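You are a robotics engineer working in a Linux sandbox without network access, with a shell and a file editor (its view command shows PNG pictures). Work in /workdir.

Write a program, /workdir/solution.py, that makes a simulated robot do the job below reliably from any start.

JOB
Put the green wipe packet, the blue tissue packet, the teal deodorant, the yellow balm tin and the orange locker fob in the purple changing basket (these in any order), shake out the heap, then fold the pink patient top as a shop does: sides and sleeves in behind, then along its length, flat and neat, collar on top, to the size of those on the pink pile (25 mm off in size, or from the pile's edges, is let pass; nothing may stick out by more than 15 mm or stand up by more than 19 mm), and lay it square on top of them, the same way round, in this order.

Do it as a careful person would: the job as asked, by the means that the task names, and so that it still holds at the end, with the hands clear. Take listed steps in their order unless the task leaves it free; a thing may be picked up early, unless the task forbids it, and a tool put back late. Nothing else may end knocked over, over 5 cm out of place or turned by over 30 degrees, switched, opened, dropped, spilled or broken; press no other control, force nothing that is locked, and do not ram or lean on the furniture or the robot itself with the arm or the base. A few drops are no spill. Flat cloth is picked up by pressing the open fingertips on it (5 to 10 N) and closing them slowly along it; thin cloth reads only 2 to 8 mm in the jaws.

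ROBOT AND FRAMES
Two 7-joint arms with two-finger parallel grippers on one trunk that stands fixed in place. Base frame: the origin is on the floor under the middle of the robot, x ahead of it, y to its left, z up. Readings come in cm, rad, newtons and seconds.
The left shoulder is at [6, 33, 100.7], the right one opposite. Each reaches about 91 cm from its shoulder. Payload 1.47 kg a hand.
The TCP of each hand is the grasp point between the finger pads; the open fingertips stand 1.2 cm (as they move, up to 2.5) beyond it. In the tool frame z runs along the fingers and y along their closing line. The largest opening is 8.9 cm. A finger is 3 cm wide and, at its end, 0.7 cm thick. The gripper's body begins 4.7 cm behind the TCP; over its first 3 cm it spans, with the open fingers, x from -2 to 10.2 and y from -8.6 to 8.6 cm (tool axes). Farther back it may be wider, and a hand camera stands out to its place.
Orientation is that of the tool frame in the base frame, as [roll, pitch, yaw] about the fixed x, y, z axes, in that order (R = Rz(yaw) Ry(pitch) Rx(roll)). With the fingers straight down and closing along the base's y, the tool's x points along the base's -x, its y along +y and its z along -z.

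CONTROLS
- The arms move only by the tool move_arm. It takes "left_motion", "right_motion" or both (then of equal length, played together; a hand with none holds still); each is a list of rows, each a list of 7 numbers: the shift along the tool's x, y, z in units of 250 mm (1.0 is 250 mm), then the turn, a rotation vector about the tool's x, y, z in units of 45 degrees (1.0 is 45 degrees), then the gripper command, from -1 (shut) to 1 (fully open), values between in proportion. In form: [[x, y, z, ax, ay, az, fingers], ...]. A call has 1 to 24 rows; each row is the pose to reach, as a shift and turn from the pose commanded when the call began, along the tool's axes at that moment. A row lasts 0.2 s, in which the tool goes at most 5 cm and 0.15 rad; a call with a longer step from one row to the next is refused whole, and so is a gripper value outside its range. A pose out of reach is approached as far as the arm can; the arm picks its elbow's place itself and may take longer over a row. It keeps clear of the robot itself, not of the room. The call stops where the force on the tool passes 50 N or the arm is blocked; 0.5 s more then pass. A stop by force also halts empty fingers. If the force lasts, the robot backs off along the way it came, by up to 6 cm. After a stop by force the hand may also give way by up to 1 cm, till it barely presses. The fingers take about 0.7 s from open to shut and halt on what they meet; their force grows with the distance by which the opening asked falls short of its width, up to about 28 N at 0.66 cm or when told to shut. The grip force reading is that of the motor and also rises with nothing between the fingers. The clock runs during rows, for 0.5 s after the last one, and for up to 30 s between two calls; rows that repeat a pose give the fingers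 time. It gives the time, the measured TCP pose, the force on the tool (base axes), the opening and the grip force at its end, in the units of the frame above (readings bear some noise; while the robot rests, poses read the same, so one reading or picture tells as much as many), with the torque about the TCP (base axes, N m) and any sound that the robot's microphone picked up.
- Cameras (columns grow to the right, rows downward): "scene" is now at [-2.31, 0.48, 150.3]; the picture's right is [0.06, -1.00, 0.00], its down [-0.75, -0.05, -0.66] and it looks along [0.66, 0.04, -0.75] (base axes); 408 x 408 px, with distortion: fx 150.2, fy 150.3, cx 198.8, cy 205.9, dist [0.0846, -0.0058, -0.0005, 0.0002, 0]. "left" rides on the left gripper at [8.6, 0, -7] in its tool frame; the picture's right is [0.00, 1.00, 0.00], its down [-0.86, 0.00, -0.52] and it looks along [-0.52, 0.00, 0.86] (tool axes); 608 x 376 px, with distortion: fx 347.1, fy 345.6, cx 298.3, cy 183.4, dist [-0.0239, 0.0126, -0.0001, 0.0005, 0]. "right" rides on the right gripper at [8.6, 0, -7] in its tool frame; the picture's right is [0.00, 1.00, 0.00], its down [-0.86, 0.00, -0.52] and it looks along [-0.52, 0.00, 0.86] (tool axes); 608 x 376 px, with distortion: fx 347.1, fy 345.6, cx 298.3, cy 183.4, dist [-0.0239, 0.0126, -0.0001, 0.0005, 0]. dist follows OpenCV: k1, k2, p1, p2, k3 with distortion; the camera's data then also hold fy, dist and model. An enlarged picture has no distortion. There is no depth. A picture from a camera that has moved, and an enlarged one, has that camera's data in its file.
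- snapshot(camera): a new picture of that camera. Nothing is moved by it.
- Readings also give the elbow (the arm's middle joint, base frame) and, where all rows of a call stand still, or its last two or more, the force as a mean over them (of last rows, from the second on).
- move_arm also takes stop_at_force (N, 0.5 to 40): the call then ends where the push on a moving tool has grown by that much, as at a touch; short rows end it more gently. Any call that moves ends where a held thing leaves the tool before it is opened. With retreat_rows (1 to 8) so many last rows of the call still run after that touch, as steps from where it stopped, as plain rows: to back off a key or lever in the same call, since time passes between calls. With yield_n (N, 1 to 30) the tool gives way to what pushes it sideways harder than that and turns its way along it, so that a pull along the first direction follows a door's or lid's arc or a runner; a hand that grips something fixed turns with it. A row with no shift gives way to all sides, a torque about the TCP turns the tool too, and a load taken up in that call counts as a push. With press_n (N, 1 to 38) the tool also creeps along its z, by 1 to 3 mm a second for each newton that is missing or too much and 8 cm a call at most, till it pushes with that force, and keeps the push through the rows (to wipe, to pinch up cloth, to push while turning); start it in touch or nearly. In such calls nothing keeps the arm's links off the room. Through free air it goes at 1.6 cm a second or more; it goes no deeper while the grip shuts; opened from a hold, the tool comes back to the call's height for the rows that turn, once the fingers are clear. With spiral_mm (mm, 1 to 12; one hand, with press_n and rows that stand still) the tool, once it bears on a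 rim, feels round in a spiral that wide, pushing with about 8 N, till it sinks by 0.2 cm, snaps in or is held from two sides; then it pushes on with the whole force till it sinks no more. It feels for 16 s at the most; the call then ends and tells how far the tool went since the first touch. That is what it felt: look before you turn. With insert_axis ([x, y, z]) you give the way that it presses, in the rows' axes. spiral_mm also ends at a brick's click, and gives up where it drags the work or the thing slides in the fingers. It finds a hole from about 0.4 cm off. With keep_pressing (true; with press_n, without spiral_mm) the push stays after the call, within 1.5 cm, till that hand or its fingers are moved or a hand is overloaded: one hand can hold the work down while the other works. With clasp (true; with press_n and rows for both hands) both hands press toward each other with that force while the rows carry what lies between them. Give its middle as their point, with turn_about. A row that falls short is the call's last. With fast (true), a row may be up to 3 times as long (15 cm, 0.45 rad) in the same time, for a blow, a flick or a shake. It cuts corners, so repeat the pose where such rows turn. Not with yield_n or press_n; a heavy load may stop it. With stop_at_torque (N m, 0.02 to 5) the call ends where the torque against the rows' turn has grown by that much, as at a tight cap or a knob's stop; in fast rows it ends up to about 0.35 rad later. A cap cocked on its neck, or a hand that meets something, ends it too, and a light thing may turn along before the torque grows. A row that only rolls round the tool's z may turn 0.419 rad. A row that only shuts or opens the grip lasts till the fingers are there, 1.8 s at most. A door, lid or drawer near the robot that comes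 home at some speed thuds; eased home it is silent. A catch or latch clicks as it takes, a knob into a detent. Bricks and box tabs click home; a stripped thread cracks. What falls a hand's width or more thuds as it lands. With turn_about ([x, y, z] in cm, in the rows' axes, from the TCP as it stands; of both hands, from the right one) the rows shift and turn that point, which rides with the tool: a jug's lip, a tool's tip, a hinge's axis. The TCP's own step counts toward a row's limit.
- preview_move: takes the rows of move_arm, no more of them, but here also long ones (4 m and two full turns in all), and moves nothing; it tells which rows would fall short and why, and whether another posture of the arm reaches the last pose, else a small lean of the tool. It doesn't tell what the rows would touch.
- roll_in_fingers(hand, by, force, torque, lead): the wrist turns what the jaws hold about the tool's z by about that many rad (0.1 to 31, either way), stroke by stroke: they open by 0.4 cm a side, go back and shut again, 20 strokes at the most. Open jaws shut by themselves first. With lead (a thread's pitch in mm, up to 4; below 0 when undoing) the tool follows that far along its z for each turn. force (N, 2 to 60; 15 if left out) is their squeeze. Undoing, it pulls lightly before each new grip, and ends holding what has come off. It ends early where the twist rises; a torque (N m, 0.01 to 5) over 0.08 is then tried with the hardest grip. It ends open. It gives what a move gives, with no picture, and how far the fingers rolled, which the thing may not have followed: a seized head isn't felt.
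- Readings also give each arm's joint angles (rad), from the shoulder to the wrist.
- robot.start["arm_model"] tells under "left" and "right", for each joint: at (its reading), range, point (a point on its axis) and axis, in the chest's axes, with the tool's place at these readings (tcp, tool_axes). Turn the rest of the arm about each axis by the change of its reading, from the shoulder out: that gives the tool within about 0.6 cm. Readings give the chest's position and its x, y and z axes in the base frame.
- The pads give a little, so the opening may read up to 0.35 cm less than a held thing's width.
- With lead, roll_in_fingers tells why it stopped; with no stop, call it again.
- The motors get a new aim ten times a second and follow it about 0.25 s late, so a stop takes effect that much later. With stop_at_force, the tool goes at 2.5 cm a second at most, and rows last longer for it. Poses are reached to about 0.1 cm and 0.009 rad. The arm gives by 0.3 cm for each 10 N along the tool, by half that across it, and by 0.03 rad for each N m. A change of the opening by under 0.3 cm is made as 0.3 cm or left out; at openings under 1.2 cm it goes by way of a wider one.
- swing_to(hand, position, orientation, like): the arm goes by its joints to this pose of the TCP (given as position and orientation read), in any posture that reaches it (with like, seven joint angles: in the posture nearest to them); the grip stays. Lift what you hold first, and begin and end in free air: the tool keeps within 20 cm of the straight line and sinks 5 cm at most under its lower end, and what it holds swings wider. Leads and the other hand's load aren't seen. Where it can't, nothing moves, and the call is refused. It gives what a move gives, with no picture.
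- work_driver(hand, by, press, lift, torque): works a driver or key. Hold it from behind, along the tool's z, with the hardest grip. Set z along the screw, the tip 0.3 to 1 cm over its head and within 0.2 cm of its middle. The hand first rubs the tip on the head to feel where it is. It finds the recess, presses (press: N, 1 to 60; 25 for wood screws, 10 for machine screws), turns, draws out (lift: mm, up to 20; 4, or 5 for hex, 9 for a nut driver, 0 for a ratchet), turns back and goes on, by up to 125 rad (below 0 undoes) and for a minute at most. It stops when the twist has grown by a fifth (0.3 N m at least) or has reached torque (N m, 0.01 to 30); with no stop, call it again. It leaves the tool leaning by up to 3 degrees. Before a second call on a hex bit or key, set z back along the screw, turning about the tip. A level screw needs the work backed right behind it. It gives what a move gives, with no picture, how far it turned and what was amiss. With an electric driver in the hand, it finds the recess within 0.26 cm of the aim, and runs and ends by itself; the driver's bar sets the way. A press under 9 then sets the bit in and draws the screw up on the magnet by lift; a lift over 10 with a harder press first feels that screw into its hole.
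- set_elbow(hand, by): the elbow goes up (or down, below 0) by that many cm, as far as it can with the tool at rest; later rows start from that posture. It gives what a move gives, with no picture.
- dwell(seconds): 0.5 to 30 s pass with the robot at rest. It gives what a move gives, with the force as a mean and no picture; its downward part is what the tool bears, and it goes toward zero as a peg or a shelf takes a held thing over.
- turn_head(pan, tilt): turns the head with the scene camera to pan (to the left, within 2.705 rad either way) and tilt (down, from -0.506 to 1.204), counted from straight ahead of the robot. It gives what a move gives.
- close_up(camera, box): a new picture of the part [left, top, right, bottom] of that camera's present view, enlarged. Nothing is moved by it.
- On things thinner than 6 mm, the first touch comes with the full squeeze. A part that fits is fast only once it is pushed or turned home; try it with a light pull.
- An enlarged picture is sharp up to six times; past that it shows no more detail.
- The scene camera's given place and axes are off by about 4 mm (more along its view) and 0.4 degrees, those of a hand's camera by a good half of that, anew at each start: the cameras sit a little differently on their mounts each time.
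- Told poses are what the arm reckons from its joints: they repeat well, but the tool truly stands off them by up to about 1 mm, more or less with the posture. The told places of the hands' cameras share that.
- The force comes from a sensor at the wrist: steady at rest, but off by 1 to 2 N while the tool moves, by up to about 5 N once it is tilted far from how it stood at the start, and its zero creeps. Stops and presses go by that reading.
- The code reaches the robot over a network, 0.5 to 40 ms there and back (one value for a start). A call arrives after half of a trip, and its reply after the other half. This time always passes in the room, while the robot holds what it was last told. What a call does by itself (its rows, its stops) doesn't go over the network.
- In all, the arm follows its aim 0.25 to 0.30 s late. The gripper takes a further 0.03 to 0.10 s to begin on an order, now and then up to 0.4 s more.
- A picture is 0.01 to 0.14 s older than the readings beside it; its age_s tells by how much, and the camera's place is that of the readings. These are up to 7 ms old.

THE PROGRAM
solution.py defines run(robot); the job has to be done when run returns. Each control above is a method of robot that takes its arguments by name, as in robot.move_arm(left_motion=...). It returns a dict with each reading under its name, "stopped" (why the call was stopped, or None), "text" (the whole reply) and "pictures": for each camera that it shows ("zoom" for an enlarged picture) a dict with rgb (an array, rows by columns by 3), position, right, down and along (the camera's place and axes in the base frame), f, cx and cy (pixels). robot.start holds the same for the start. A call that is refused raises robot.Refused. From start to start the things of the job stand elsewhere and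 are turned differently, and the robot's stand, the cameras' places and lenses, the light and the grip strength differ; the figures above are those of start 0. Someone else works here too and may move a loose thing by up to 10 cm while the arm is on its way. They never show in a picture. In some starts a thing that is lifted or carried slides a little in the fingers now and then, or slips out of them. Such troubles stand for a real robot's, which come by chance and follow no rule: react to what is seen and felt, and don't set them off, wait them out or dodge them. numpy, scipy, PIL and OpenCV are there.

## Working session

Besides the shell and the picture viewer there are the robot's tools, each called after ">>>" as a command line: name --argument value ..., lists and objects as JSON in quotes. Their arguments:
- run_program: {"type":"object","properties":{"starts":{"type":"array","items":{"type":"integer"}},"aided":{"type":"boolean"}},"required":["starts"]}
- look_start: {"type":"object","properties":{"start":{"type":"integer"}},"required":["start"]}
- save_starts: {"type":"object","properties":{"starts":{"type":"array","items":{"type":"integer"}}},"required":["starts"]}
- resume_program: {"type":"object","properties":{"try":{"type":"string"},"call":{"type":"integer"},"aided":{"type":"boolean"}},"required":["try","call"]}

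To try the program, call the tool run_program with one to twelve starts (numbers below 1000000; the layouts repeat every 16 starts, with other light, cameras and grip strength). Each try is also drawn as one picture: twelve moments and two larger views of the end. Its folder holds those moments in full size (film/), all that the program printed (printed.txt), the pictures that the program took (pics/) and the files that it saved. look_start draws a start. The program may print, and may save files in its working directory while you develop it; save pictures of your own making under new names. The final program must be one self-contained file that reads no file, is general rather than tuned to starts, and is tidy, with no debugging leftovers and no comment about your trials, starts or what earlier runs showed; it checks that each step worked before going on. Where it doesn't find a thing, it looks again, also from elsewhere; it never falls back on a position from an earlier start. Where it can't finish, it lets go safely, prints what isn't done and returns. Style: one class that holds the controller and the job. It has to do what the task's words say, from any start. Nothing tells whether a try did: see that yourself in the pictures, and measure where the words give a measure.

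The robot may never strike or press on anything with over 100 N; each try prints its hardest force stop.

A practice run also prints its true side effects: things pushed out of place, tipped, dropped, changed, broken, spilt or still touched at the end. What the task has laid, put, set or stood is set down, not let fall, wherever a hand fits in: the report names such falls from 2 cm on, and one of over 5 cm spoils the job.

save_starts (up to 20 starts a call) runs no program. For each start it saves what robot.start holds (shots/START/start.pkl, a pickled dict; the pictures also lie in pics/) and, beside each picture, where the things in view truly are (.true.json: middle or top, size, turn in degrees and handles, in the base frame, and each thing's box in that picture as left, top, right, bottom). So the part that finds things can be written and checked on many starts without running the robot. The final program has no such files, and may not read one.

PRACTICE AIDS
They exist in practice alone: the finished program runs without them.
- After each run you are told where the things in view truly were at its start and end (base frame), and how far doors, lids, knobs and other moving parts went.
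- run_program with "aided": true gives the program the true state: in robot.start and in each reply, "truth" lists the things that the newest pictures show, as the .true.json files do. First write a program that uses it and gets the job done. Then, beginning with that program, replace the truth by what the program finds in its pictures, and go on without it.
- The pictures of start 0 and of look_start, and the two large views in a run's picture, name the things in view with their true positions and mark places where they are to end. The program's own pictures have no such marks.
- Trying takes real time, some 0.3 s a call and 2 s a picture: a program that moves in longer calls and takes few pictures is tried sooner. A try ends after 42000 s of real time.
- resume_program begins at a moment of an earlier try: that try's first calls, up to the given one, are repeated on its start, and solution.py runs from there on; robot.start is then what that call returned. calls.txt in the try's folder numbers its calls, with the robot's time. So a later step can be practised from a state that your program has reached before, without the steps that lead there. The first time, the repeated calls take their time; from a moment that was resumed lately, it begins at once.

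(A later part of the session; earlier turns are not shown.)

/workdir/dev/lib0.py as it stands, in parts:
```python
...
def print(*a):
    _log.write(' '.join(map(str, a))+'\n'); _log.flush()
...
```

View /tmp/m1.png

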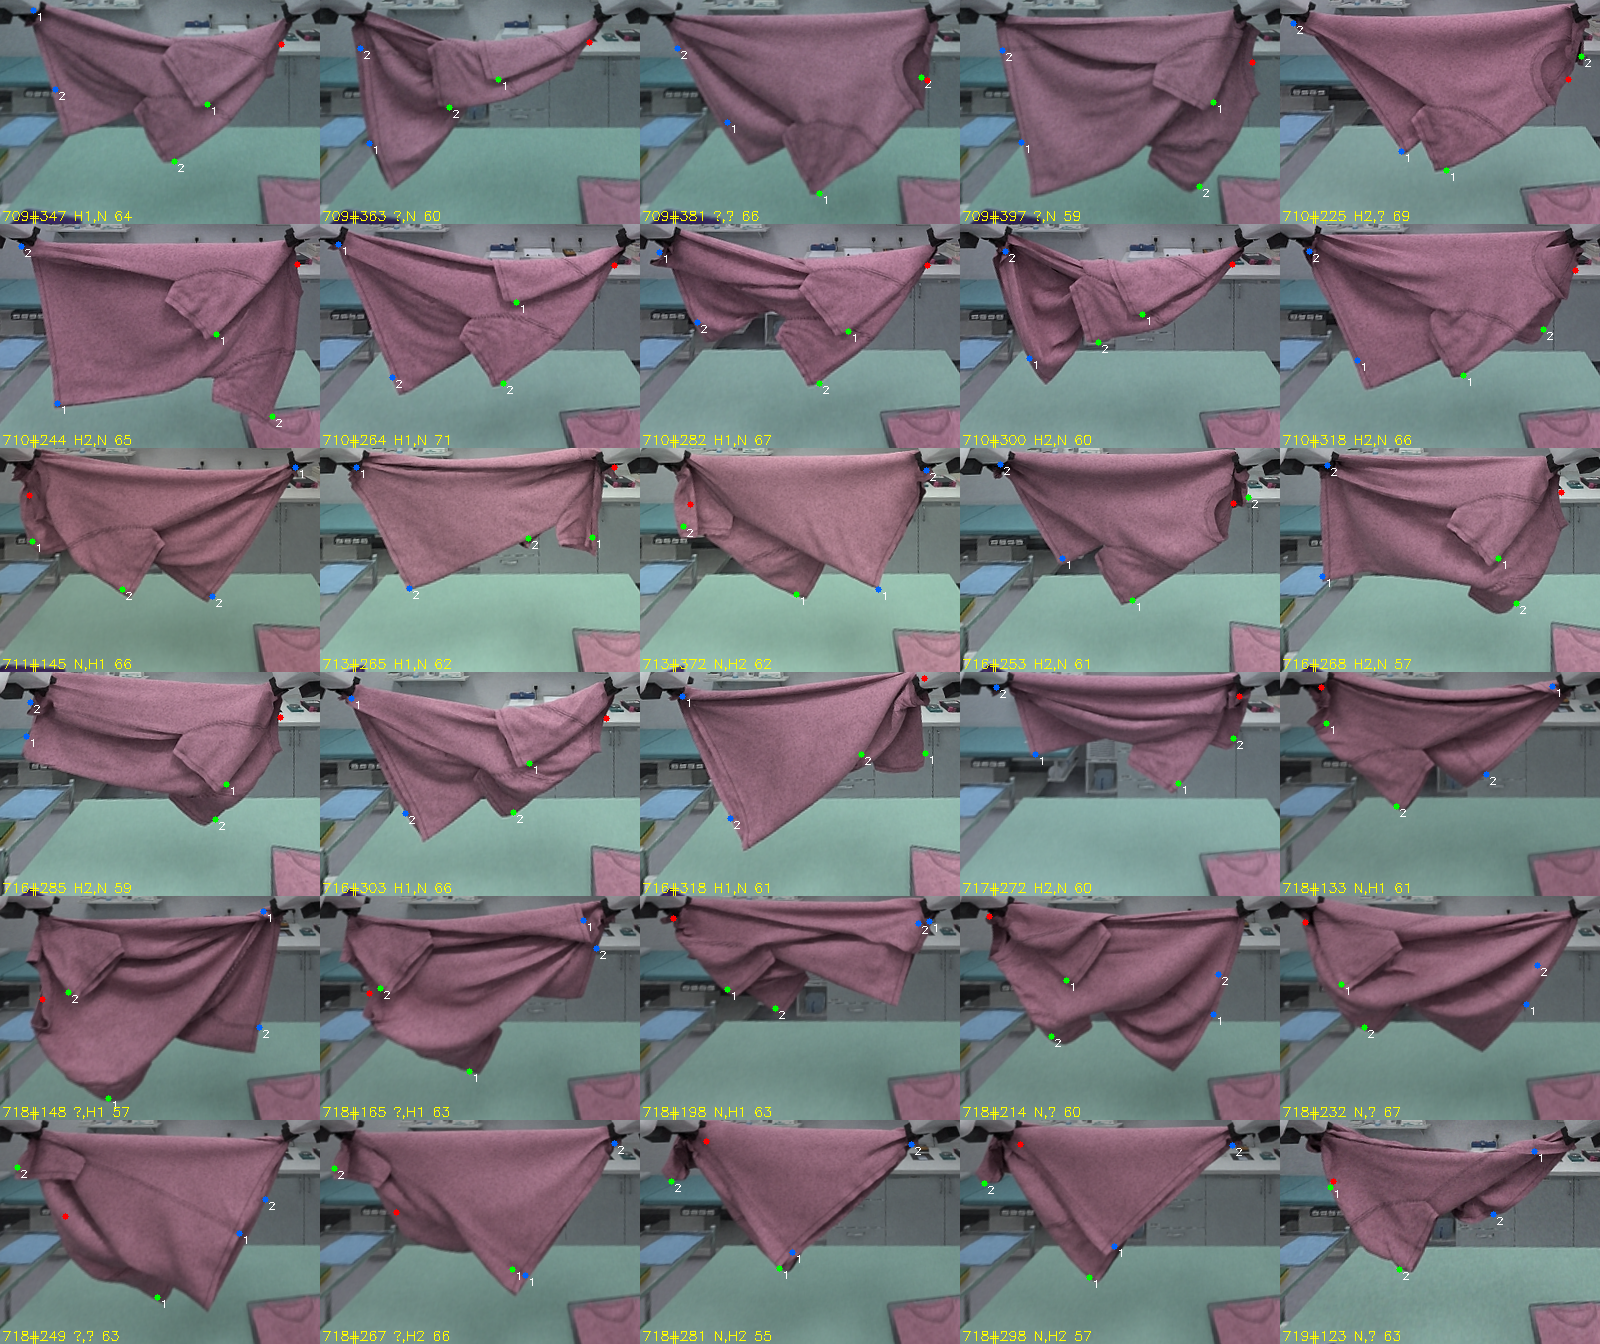

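View /tmp/m2.png

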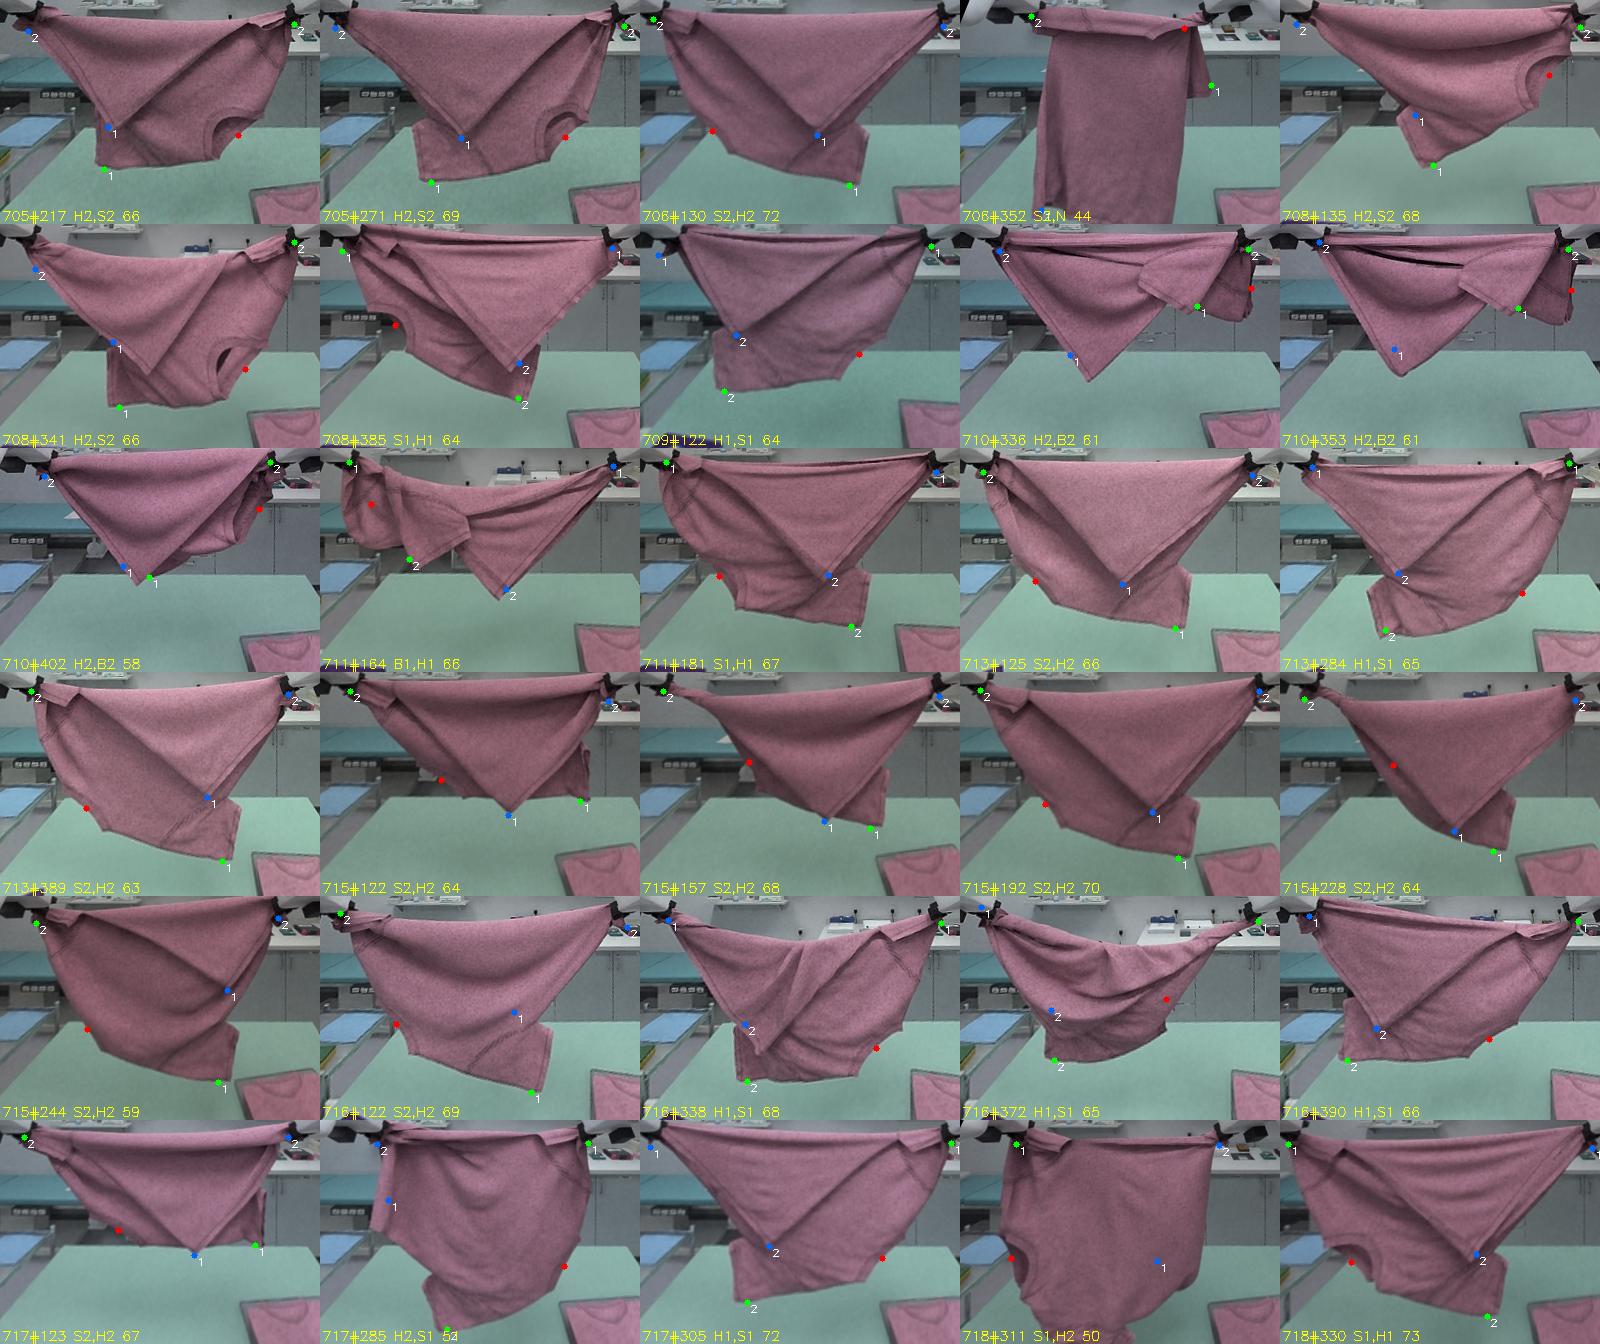

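```bash
cd /workdir/dev; sed -i "s/            v=re.findall(r'-?\\\\d+\\\\.\\\\d+',d\['line'\].replace('float64','')); out.append('n%.0f\/%.0f,%.0f'%tuple(map(float,v\[1:4\])))/            v=re.findall(r'-?\\\\d+\\\\.\\\\d+',d['line'].replace('float64','')); out.append('n'+'\/'.join('%.0f'%float(x) for x in v[1:4]))/" tr.py; python3 tr.py 029; python3 tr.py 027 | head -70; sed -n '/def take_sleeve/,/def flip/p;/def take_hem/,/def lay_out/p' src029/p3.py
```

```text
029_start512 
   HEAP 
      (l S2:7 42 #104) 
      (r H2:2 64 #114) [S2:1 H2:2 sp65 d29 #127] T n21 [S2:1 S1:2 sp63 d46 #143] F [H1:4 H2:5 sp41 d56 #156] **LAY**
029_start513 
   HEAP 
      (l H2:26 56 #111) 
      (r N:13 69 #121) [H2:2 N:17 sp69 d36 #135] T n15 [H2:2 S2:2 sp71 d35 #156] T n14 [H2:2 N:11 sp61 d44 #174] T n37 [H1:2 N:12 sp68 d36 #194] 
      (l H1:2 68 #199) [H1:2 N:2 sp58 d34 #210] T n18 [H1:2 S1:2 sp69 d40 #229] T n14 [S2:3 S1:2 sp65 d48 #247] F [H1:3 H2:10 sp40 d58 #260] **LAY**
029_start515 
   HEAP 
      (l S2:5 40 #115) 
      (r S1:3 52 #125) 
      (l S2:3 69 #135) [S2:3 H2:3 sp68 d44 #149] T n23 [S2:3 S1:2 sp62 d46 #166] F [H1:3 H2:4 sp39 d61 #180] **LAY**
029_start516 
   HEAP 
      (l N:14 72 #142) 
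      (r H1:1 72 #152) [N:10 H1:1 sp66 d30 #165] T n8 
      (l N:10 74 #170) [N:11 H1:6 sp69 d30 #183] T n10 
      (r H1:6 78 #188) [N:12 H1:9 sp69 d30 #202] T n8 
      (l N:11 70 #207) [N:12 H1:2 sp63 d30 #219] T n10 
      (r H1:2 71 #224) [N:11 H1:2 sp63 d31 #236] T n11 [S2:5 H1:2 sp53 d53 #251] T n28 
      (l S2:5 73 #256) [S2:5 H2:3 sp72 d42 #271] T n16 [S2:5 S1:3 sp59 d46 #287] F [H1:3 H2:3 sp38 d58 #300] **LAY**
029_start517 
   HEAP 
      (l S2:11 41 #104) 
      (r S1:2 65 #114) [H1:4 S1:2 sp64 d46 #126] T n24 [H1:4 N:7 sp66 d36 #144] T n17 [H1:4 S1:4 sp62 d22 #162] T n19 [H1:4 N:10 sp63 d17 #178] 
      (r N:8 74 #183) [H1:2 N:10 sp66 d33 #196] T n15 [H1:2 S1:1 sp65 d22 #215] T n20 [H1:2 N:11 sp63 d20 #232] T n12 [H1:2 S2:2 sp51 d60 #245] !the top is not in the @hang#249 
   HEAP 
      (l H2:6 54 #259) 
      (r N:3 68 #269) [H2:4 N:7 sp62 d32 #281] T n24 [H2:4 S2:2 sp64 d44 #297] T n20 [S1:1 S2:2 sp66 d47 #315] F [H2:5 H1:4 sp38 d55 #327] **LAY** !the collar is not wher@find_crease#381 
   HEAP 
      (l N:14 70 #392) 
      (r H2:6 68 #402) [N:4 H2:10 sp63 d38 #414] T n14 [S1:2 H2:10 sp55 d52 #427] T n38 [S1:2 H1:14 sp65 d48 #445] T n20 [N:5 H1:14 sp73 d42 #467] !the hem's corners were@hold_up#467
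029_start519 
   HEAP 
      (l N:10 66 #108) 
      (r H1:0 68 #118) [N:2 H1:0 sp62 d30 #130] T n6 
      (l N:2 66 #135) [N:2 H1:3 sp59 d26 #146] T n8 
      (r H1:3 65 #151) [N:2 H1:3 sp59 d26 #163] T n8 
      (l N:2 64 #168) [N:2 H1:2 sp59 d28 #180] T n9 
      (r H1:2 73 #185) [N:3 H1:2 sp66 d30 #198] T n6 
      (l N:3 74 #203) [N:3 H1:3 sp64 d28 #215] T n8 
      (r H1:3 70 #220) [N:7 H1:3 sp66 d34 #233] T n24 [S1:3 H1:3 sp71 d28 #255] T n16 [N:4 H1:3 sp63 d26 #272] T n18 [S1:2 H1:3 sp69 d27 #292] 
      (l S1:2 74 #297) [S1:2 H1:3 sp70 d40 #311] T n20 [S1:2 S2:2 sp63 d46 #328] F [H2:3 H1:5 sp40 d59 #341] **LAY**
029_start520 
   HEAP 
      (l S2:5 45 #104) 
      (r H2:3 74 #114) [S2:3 H2:4 sp63 d41 #126] T n24 [S2:3 S1:2 sp62 d42 #143] F !the top is not in the @hold_up#156 
   HEAP 
      (l H1:2 77 #161) 
      (r S1:2 67 #171) [H1:3 S1:2 sp65 d31 #184] T n26 [S2:1 S1:2 sp65 d44 #202] F [H1:3 H2:3 sp42 d58 #215] **LAY**
029_start522 
   HEAP 
      (l S2:7 50 #112) 
      (r H2:3 70 #122) [S2:2 H2:3 sp70 d41 #135] T n22 [S2:2 S1:1 sp64 d45 #153] F [H1:3 H2:4 sp41 d58 #166] **LAY**
029_start523 
   HEAP 
      (l S2:6 45 #104) 
      (r S1:2 70 #114) [H1:2 S1:2 sp66 d40 #127] T n24 [S2:1 S1:2 sp63 d44 #143] F [H1:4 H2:3 sp40 d60 #157] **LAY**
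029_start524 
   HEAP 
      (l S2:4 40 #104) 
      (r H2:4 64 #114) [S2:3 H2:4 sp65 d28 #127] T n24 [S2:3 S1:2 sp63 d47 #143] F [H1:5 H2:5 sp41 d56 #156] **LAY**
029_start525 
   HEAP 
      (l S2:5 40 #116) 
      (r H2:4 64 #126) [S2:3 H2:6 sp62 d32 #139] T n28 [S2:3 S1:2 sp63 d43 #156] F [H1:3 H2:3 sp41 d54 #169] **LAY** !the top does not lie s@views#227 
   HEAP !the top could not be p@take_heap#244 
   HEAP !the top could not be p@take_heap#261 
   HEAP !the top could not be p@take_heap#278 
   HEAP !the top could not be p@take_heap#295 
   HEAP !the top could not be p@take_heap#312 
   HEAP !the top could not be p@take_heap#329 
   HEAP !the top could not be p@take_heap#346 
   HEAP !the top could not be p@take_heap#363 
   HEAP !the top could not be p@take_heap#381
029_start526 
   HEAP 
      (l H2:19 45 #118) 
      (r S2:4 64 #128) [H2:2 S2:5 sp65 d39 #142] T n14 [S1:3 S2:5 sp56 d46 #157] F [H2:3 H1:4 sp38 d54 #170] **LAY**
027_start400 
      (l S2:4 43 #104) 
      (r S1:2 68 #114) [S2:1 S1:2 sp60 d24 #125] T n13 [S2:20 S1:2 sp58 d42 #140] T n28 [H1:2 S1:2 sp69 d42 #159] T n22 [S2:1 S1:2 sp63 d45 #176] F [H1:3 H2:3 sp39 d53 #189] **LAY**
027_start401 
      (l H2:24 57 #111) 
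      (r N:4 69 #121) [H2:2 N:5 sp69 d38 #134] T n26 [H2:2 S2:2 sp71 d44 #155] T n17 [S1:2 S2:2 sp65 d46 #173] F [H2:5 H1:4 sp40 d56 #186] **LAY** !the top does not lie f@turn_over#218 
      (l S2:16 66 #228) 
      (r H2:4 79 #238) [S2:13 H2:6 sp69 d44 #251] T n16 [N:3 H2:6 sp62 d42 #269] T n23
027_start402 
      (l S2:4 45 #106) 
      (r H2:3 75 #116) [S2:2 H2:4 sp72 d40 #131] T n22 [S2:2 S1:2 sp63 d46 #148] F [H1:3 H2:4 sp39 d56 #161] **LAY**
027_start406 
      (l S2:8 42 #108) 
      (r H2:3 70 #118) [S2:8 H2:3 sp69 d41 #132] T n18 [S2:7 S1:1 sp57 d47 #147] T n42 [S2:7 H2:2 sp65 d37 #165] T n10 
      (r H2:2 79 #170) [S2:2 H2:2 sp68 d30 #184] T n9 
      (l S2:2 72 #189) [S2:2 H2:3 sp66 d33 #202] T n9 
      (r H2:3 76 #207) [N:7 H2:3 sp63 d32 #219] T n20 [S2:1 H2:3 sp66 d42 #237] T n22
027_start407 
      (l N:11 72 #108) 
      (r H1:3 72 #118) [N:10 H1:5 sp66 d31 #131] T n11 [S1:5 H1:5 sp61 d38 #147] T n14 [S2:3 H1:4 sp54 d60 #162] T n41 [N:16 H1:5 sp63 d40 #179] 
      (l N:17 78 #184) [N:18 H1:5 sp67 d41 #196] T n22 [S1:2 H1:6 sp72 d42 #217] T n18 [S1:2 S2:2 sp64 d46 #233] F
027_start408 
      (l S2:4 42 #108) 
      (r H2:3 70 #118) [S2:10 H2:4 sp60 d34 #129] T n12 [S2:9 H2:3 sp59 d32 #146] T n21 [S2:9 S1:2 sp59 d44 #162] F [H1:4 H2:6 sp42 d61 #176] **LAY** !the top does not lie f@turn_over#208 
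      (l S1:11 62 #219) 
      (r H1:3 73 #229) [S1:1 H1:3 sp70 d42 #242] T n21 [S1:1 S2:2 sp63 d48 #259] F
027_start409 
      (l S2:5 42 #107) 
      (r H2:4 68 #117) [S2:1 H2:6 sp66 d32 #130] T n20 [S2:1 S1:2 sp65 d44 #148] F [H1:3 H2:4 sp41 d62 #162] **LAY** !the collar is not wher@turn_over#194 
      (l S1:11 64 #205) 
      (r H1:3 76 #215) [N:14 H1:3 sp69 d36 #229] T n19 [N:1 H1:3 sp68 d30 #249] T n12
027_start410 
      (l S2:9 42 #122) 
      (r S1:2 68 #132) [S2:4 S1:2 sp62 d45 #144] F [H1:3 H2:4 sp42 d62 #157] **LAY** !the collar is not wher@take_side#171 
      (r H2:8 79 #176) 
      (l S2:2 77 #186) [S2:2 H2:3 sp69 d41 #200] T n22 [S2:2 S1:2 sp65 d47 #218] F [H1:3 H2:5 sp39 d55 #231] **LAY**
027_start411 
      (l S2:5 42 #104) 
      (r S1:3 63 #114) [S2:3 S1:3 sp61 d22 #127] T n10 
      (l S2:3 70 #132) [S2:3 S1:3 sp61 d22 #143] T n10 
      (r S1:2 64 #148) [S2:8 S1:2 sp59 d34 #160] T n16 [H1:3 S1:2 sp66 d41 #179] T n24 [S2:2 S1:3 sp63 d44 #196] F [H1:4 H2:4 sp40 d60 #210] **LAY** !the top does not lie f@turn_over#243 
      (l N:11 54 #254) 
      (r H1:2 61 #264) [N:2 H1:2 sp60 d26 #276] T n12 [S2:3 H1:2 sp51 d44 #289] T n26 
      (l S2:3 78 #294)
027_start412 
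027_start414 
      (l N:16 74 #108) 
      (r H1:2 72 #118) [N:8 H1:2 sp66 d31 #131] T n10 
      (l N:8 70 #136) [N:9 H1:2 sp66 d31 #149] T n11 [S2:10 H1:2 sp54 d52 #164] T n40 !the top lies out of re@take_sleeve#168 
      (l S2:10 62 #174) 
      (r H2:4 58 #184) 
      (l S1:2 55 #194) 
      (r H2:9 69 #204) [N:5 H2:12 sp58 d34 #214] T n14 [S2:3 H2:12 sp60 d43 #231] T n20
027_start415 
      (l N:14 62 #108) 
      (r H1:2 66 #118) [N:8 H1:2 sp61 d31 #130] T n20 [S1:3 H1:2 sp65 d30 #149] T n9 
      (l S1:3 72 #154) [S1:3 H1:3 sp72 d38 #169] T n22 [S1:3 S2:1 sp63 d44 #186] F [H2:4 H1:5 sp39 d53 #200] **LAY**
    def take_sleeve(self, ys, depths):
        """Moves the hand beside which a sleeve hangs to the tip of that sleeve; tells which hand that was, if any."""
        offsets, span = ys - self.middle()[1], self.span()
        steps = (depths[:-8] - depths[8:]) * np.sign(offsets[4:-4])  # the sleeve makes a step in the outline
        print('notch', span, steps.max())  #D
        if span < 53 or steps.max() < 11:
            return None
        side = np.sign(offsets[steps.argmax() + 4])
        mover, keeper = ("left", "right") if side > 0 else ("right", "left")
        best = np.argmax((depths + 0.8 * side * offsets) * (depths > 15))
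        goal = np.array([70, self.tray_edge(70) + 24 + 0.35 * offsets[best]])
        beyond = max(span / 2 - side * offsets[best], 0)
        tilt = min(3 * (depths.max() - depths[best]), 32)  # keeps the rest of the top up while the sleeve comes down
        y, z, gap = goal[1] + side * beyond, TABLE + depths[best] + 3, span - tilt / 3 - 4
        low, inward = max(z - 17, 89), y - 0.55 * side * beyond
        paths = {mover: ((66, y, z), (84, y, low), (87, inward, 82)),
                 keeper: ((66 + tilt / 3, y - side * gap, z + tilt), (84, y - side * gap, low + tilt / 2),
                          (84, inward - side * (span - 16), 90))}
        self.go(*[{hand: self.at(hand, path[leg], least=30)[hand] for hand, path in paths.items()} for leg in range(3)], step=3.5)
        self.go(*self.letting_go(mover), self.aside(mover))
        self.check(keeper)
        self.straighten(mover)
        self.pinch_tips(4, **{mover: (180 - 25 * side, goal, 11)})
        return mover

    def flip(self, ys, depths):
    def take_hem(self):
        """Passes the top between the hands by its lowest tips: a diagonal, both sleeves, then both corners of the hem.

        Gives how far it then hangs below the fingers.
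        """
        hand, loose = self.take_heap(), False
        while self.reply["time"] < PATIENCE:
            length = self.hang(hand)
            self.hand_over(hand, length)
            hand, span = OTHER[hand], min(length - 12, 56)
            for moves in range(4 if loose and length > 58 else 0):
                outline = self.hold_up(span)
                if self.hangs_open(outline[1], 40, 0.9) and self.span() > 53:
                    _, depths = self.hold_up(self.flip(*outline))
                    if self.hangs_open(depths, 50, 0.62) and 32 < self.span() < 48:
                        return depths.max()
                    break
                mover = moves < 3 and self.take_sleeve(*outline)
                if not mover:
                    break
                hand, span = mover, 44
            loose = True
        raise RuntimeError("the hem's corners were not found")

    def lay_out(self, length):
```

```bash
cd /workdir/dev; python3 hv.py "d['kind'] in ('SS','?S','?B')" 0
```

```text
24
```

View /tmp/m.png

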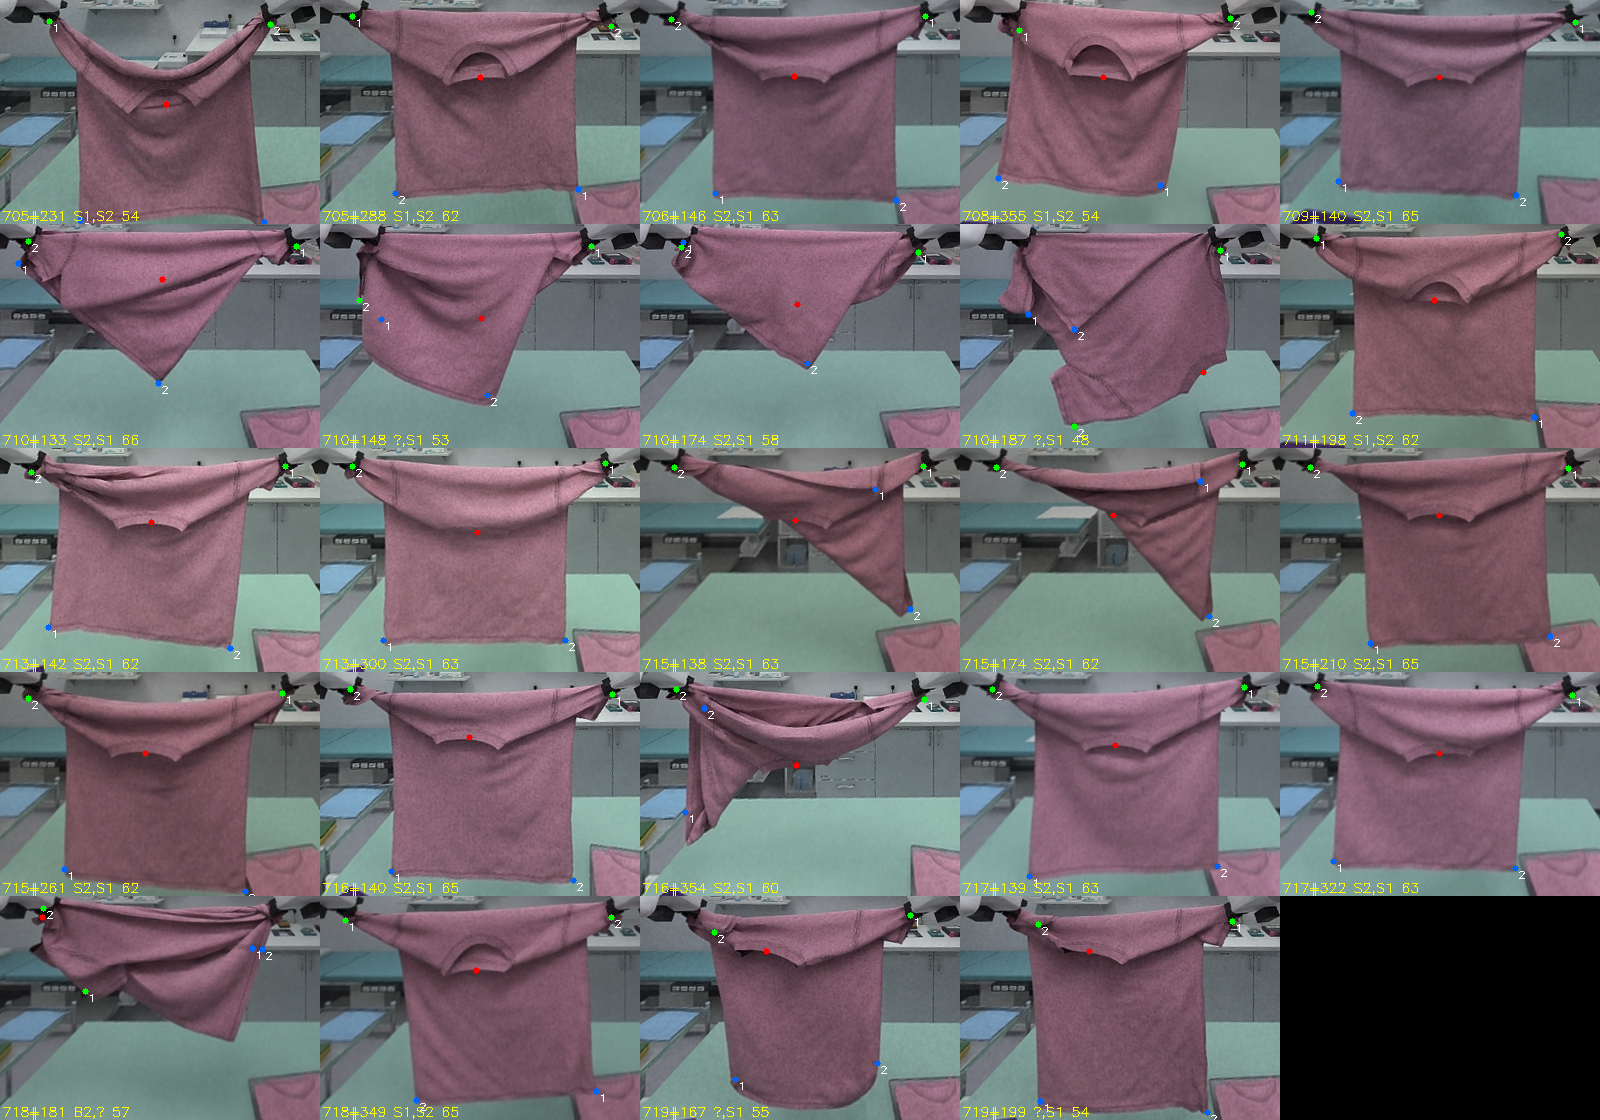

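```bash
cd /workdir/dev; cat > hs.py <<'E'
import pickle, numpy as np, cv2, sys
D=pickle.load(open('/workdir/dev/holds_old.pkl','rb'))+pickle.load(open('/workdir/dev/holds032.pkl','rb'))
CAM=np.array([-2.5,0.5,151])
for d in D:
    d['span']=np.linalg.norm(d['tips']['left']-d['tips']['right']); d['mid']=(d['tips']['left']+d['tips']['right'])/2; d['off']=d['ys']-d['mid'][1]
    def label(h):
        t=d['tips'][h]; dist={k:np.linalg.norm(t-p) for k,p in d['P'].items()}
        s=[k for k in('S1','S2') if dist[k]<6.5]
        if dist['N']>43 and min(dist['H1'],dist['H2'])<22: return min(('H1','H2'),key=dist.get)
        if s and dist['N']<14: return 'B'+s[0][1]
        if s: return s[0]
        if dist['N']<22: return 'N'
        if min(dist['S1'],dist['S2'])<14: return min(('S1','S2'),key=dist.get)
        return '?'
    d['l'],d['r']=label('left'),label('right'); a,b=sorted((d['l'],d['r'])); d['kind']=a[0]+b[0]+('d' if a[0]=='H' and b[0]=='S' and a[1]==b[1] else '')
    d['hem']=(d['l'][0]=='H')-(d['r'][0]=='H')
    d['Q']={k:(lambda r:np.array([r[1]-d['mid'][1],d['mid'][2]-r[2]]))(CAM+(p-CAM)*(d['mid'][0]-CAM[0])/(p[0]-CAM[0])) for k,p in d['P'].items()}
def draw(ds,mark=None,out='/tmp/m.png'):
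    ims=[]
    for d in ds:
        s=d['hem'] or 1; im=np.zeros((125,170,3),np.uint8); px=lambda o,z:(int(85-2*s*o),int(14+2*z))
        cv2.fillPoly(im,[np.array([px(o,z) for o,z in zip(d['off'],d['depths'])])],(90,70,110))
        for k,p in d['Q'].items(): cv2.circle(im,px(*p),2,{'H':(255,100,0),'S':(0,255,0),'N':(0,0,255)}[k[0]],-1)
        cv2.putText(im,f"{d['run'][-3:]}#{d['n']} {d['kind']} {d['span']:.0f} {d['depths'].max():.0f}",(2,10),0,0.38,(255,255,255),1)
        if mark: mark(d,im,px)
        ims.append(im)
    while len(ims)%11: ims.append(ims[0]*0)
    cv2.imwrite(out,np.vstack([np.hstack(ims[i:i+11]) for i in range(0,len(ims),11)]))
if __name__=='__main__':
    import collections; print(collections.Counter(d['kind'] for d in D))
    draw([d for d in D if d['kind'] in sys.argv[1:]])
E
python3 hs.py HN BH '?H' HS
```

```text
Counter({'HN': 120, 'HSd': 67, 'SS': 62, 'HH': 40, 'BH': 17, 'HS': 10, '?S': 2, 'NS': 2})
```

View /tmp/m.png

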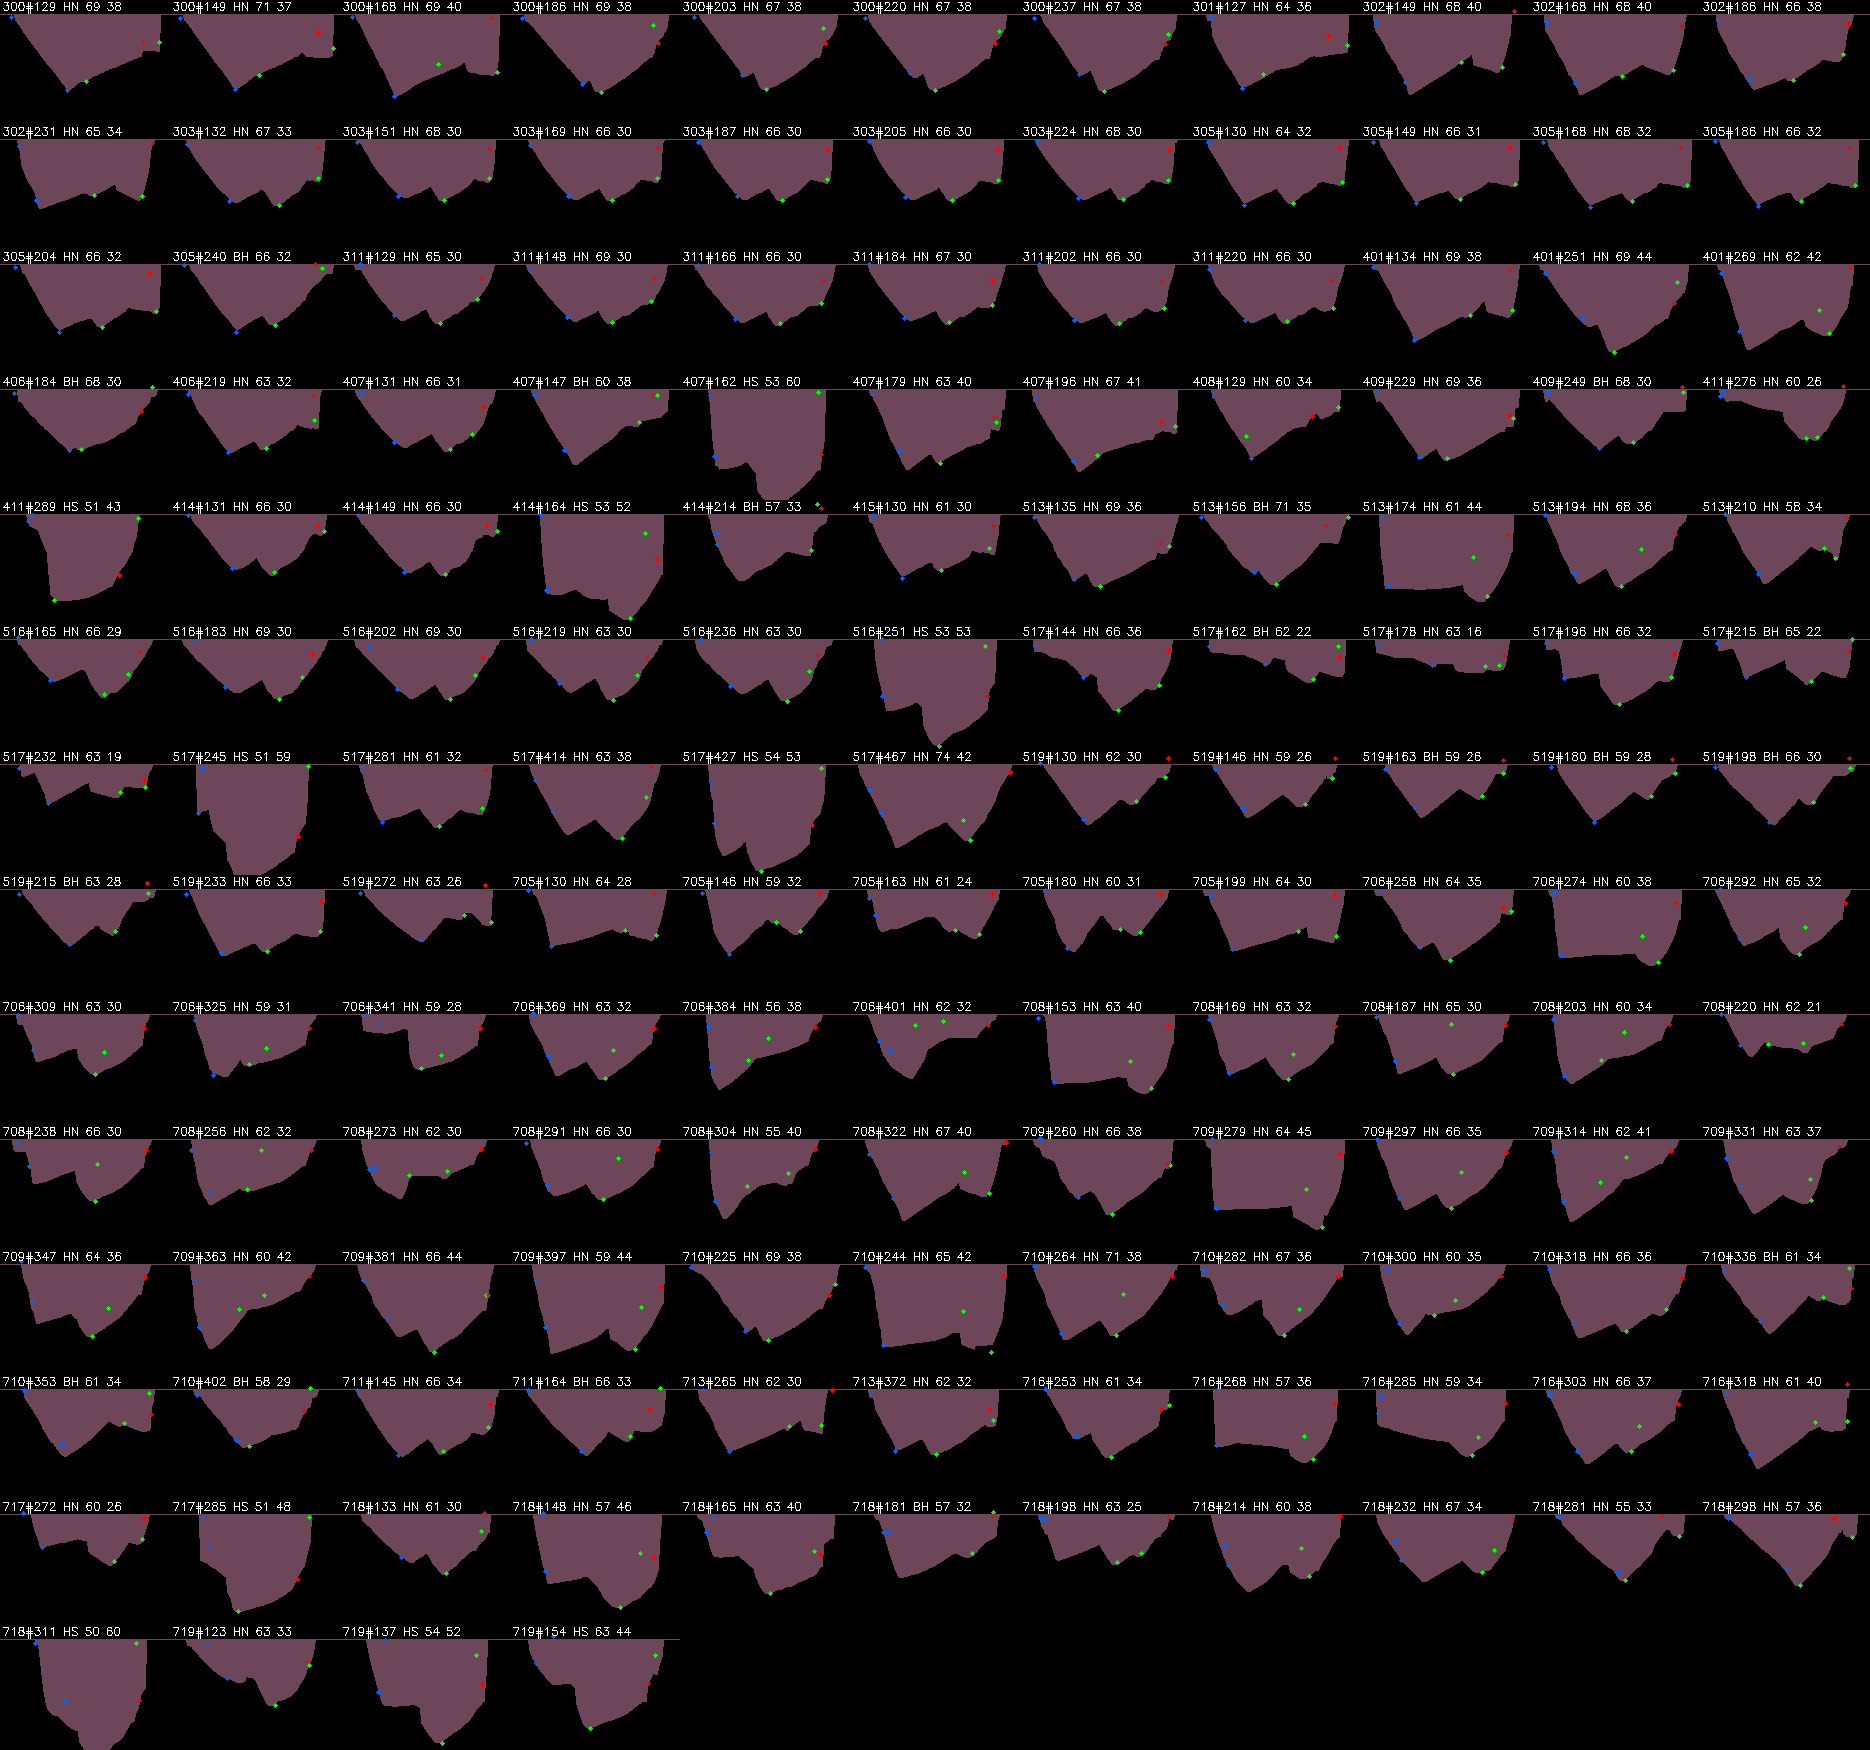

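```bash
cd /workdir/dev; cat > hs2.py <<'E'
from hs import *
from scipy.signal import find_peaks
import itertools
S=[d for d in D if d['hem'] and d['span']>55 and d['kind'] in('HN','BH','HSd','HS')]
def edge(d,side,top=5,prom=0.5,least=12):
    dp=d['depths'][::-side]; o=np.arange(len(dp))*0.5
    tip=find_peaks(dp,height=least,prominence=prom)[0][0]; first=min(np.argmax(dp>top),tip-1)
    P=np.c_[o,dp][first:tip+1]; P[0,1]=top; c=P[-1]-P[0]; L=np.linalg.norm(c); dev=(P-P[0])@np.array([-c[1],c[0]])/L
    return L,dev,c
res=[]
for top,prom,least,k,kind in itertools.product((3,5,8,10),(0.5,1,2),(12,17),(2,4,6,10,16),('max','ptp','mean','pos')):
    ok=[]
    for d in S:
        sc=[]
        for s in(1,-1):
            try: L,dev,c=edge(d,s,top,prom,least)
            except IndexError: sc.append(0); continue
            sc.append(L-k*{'max':abs(dev).max(),'ptp':np.ptp(dev),'mean':2*abs(dev).mean(),'pos':dev.max()}[kind])
        ok.append(np.sign(sc[0]-sc[1])==d['hem'])
    ok=np.array(ok); n=np.array([d['kind']!='HSd' for d in S]); res.append((ok[n].mean().round(3),ok[~n].mean().round(3),top,prom,least,k,kind))
for r in sorted(res)[-15:]: print(r)
E
python3 hs2.py; python3 hs.py HSd
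```

```text
(np.float64(0.897), np.float64(0.909), 8, 1, 12, 10, 'ptp')
(np.float64(0.897), np.float64(0.924), 3, 0.5, 12, 4, 'pos')
(np.float64(0.897), np.float64(0.924), 5, 1, 12, 10, 'ptp')
(np.float64(0.897), np.float64(0.924), 10, 1, 12, 16, 'ptp')
(np.float64(0.897), np.float64(0.955), 3, 1, 12, 10, 'ptp')
(np.float64(0.897), np.float64(0.955), 5, 1, 12, 16, 'pos')
(np.float64(0.897), np.float64(0.97), 3, 1, 12, 16, 'ptp')
(np.float64(0.904), np.float64(0.803), 5, 2, 12, 6, 'ptp')
(np.float64(0.904), np.float64(0.848), 10, 2, 12, 16, 'ptp')
(np.float64(0.904), np.float64(0.864), 8, 2, 12, 16, 'ptp')
(np.float64(0.904), np.float64(0.894), 3, 2, 12, 16, 'max')
(np.float64(0.912), np.float64(0.833), 8, 2, 12, 10, 'ptp')
(np.float64(0.912), np.float64(0.879), 3, 2, 12, 10, 'ptp')
(np.float64(0.912), np.float64(0.894), 3, 2, 12, 16, 'ptp')
(np.float64(0.919), np.float64(0.848), 5, 2, 12, 10, 'ptp')
Counter({'HN': 120, 'HSd': 67, 'SS': 62, 'HH': 40, 'BH': 17, 'HS': 10, '?S': 2, 'NS': 2})
```

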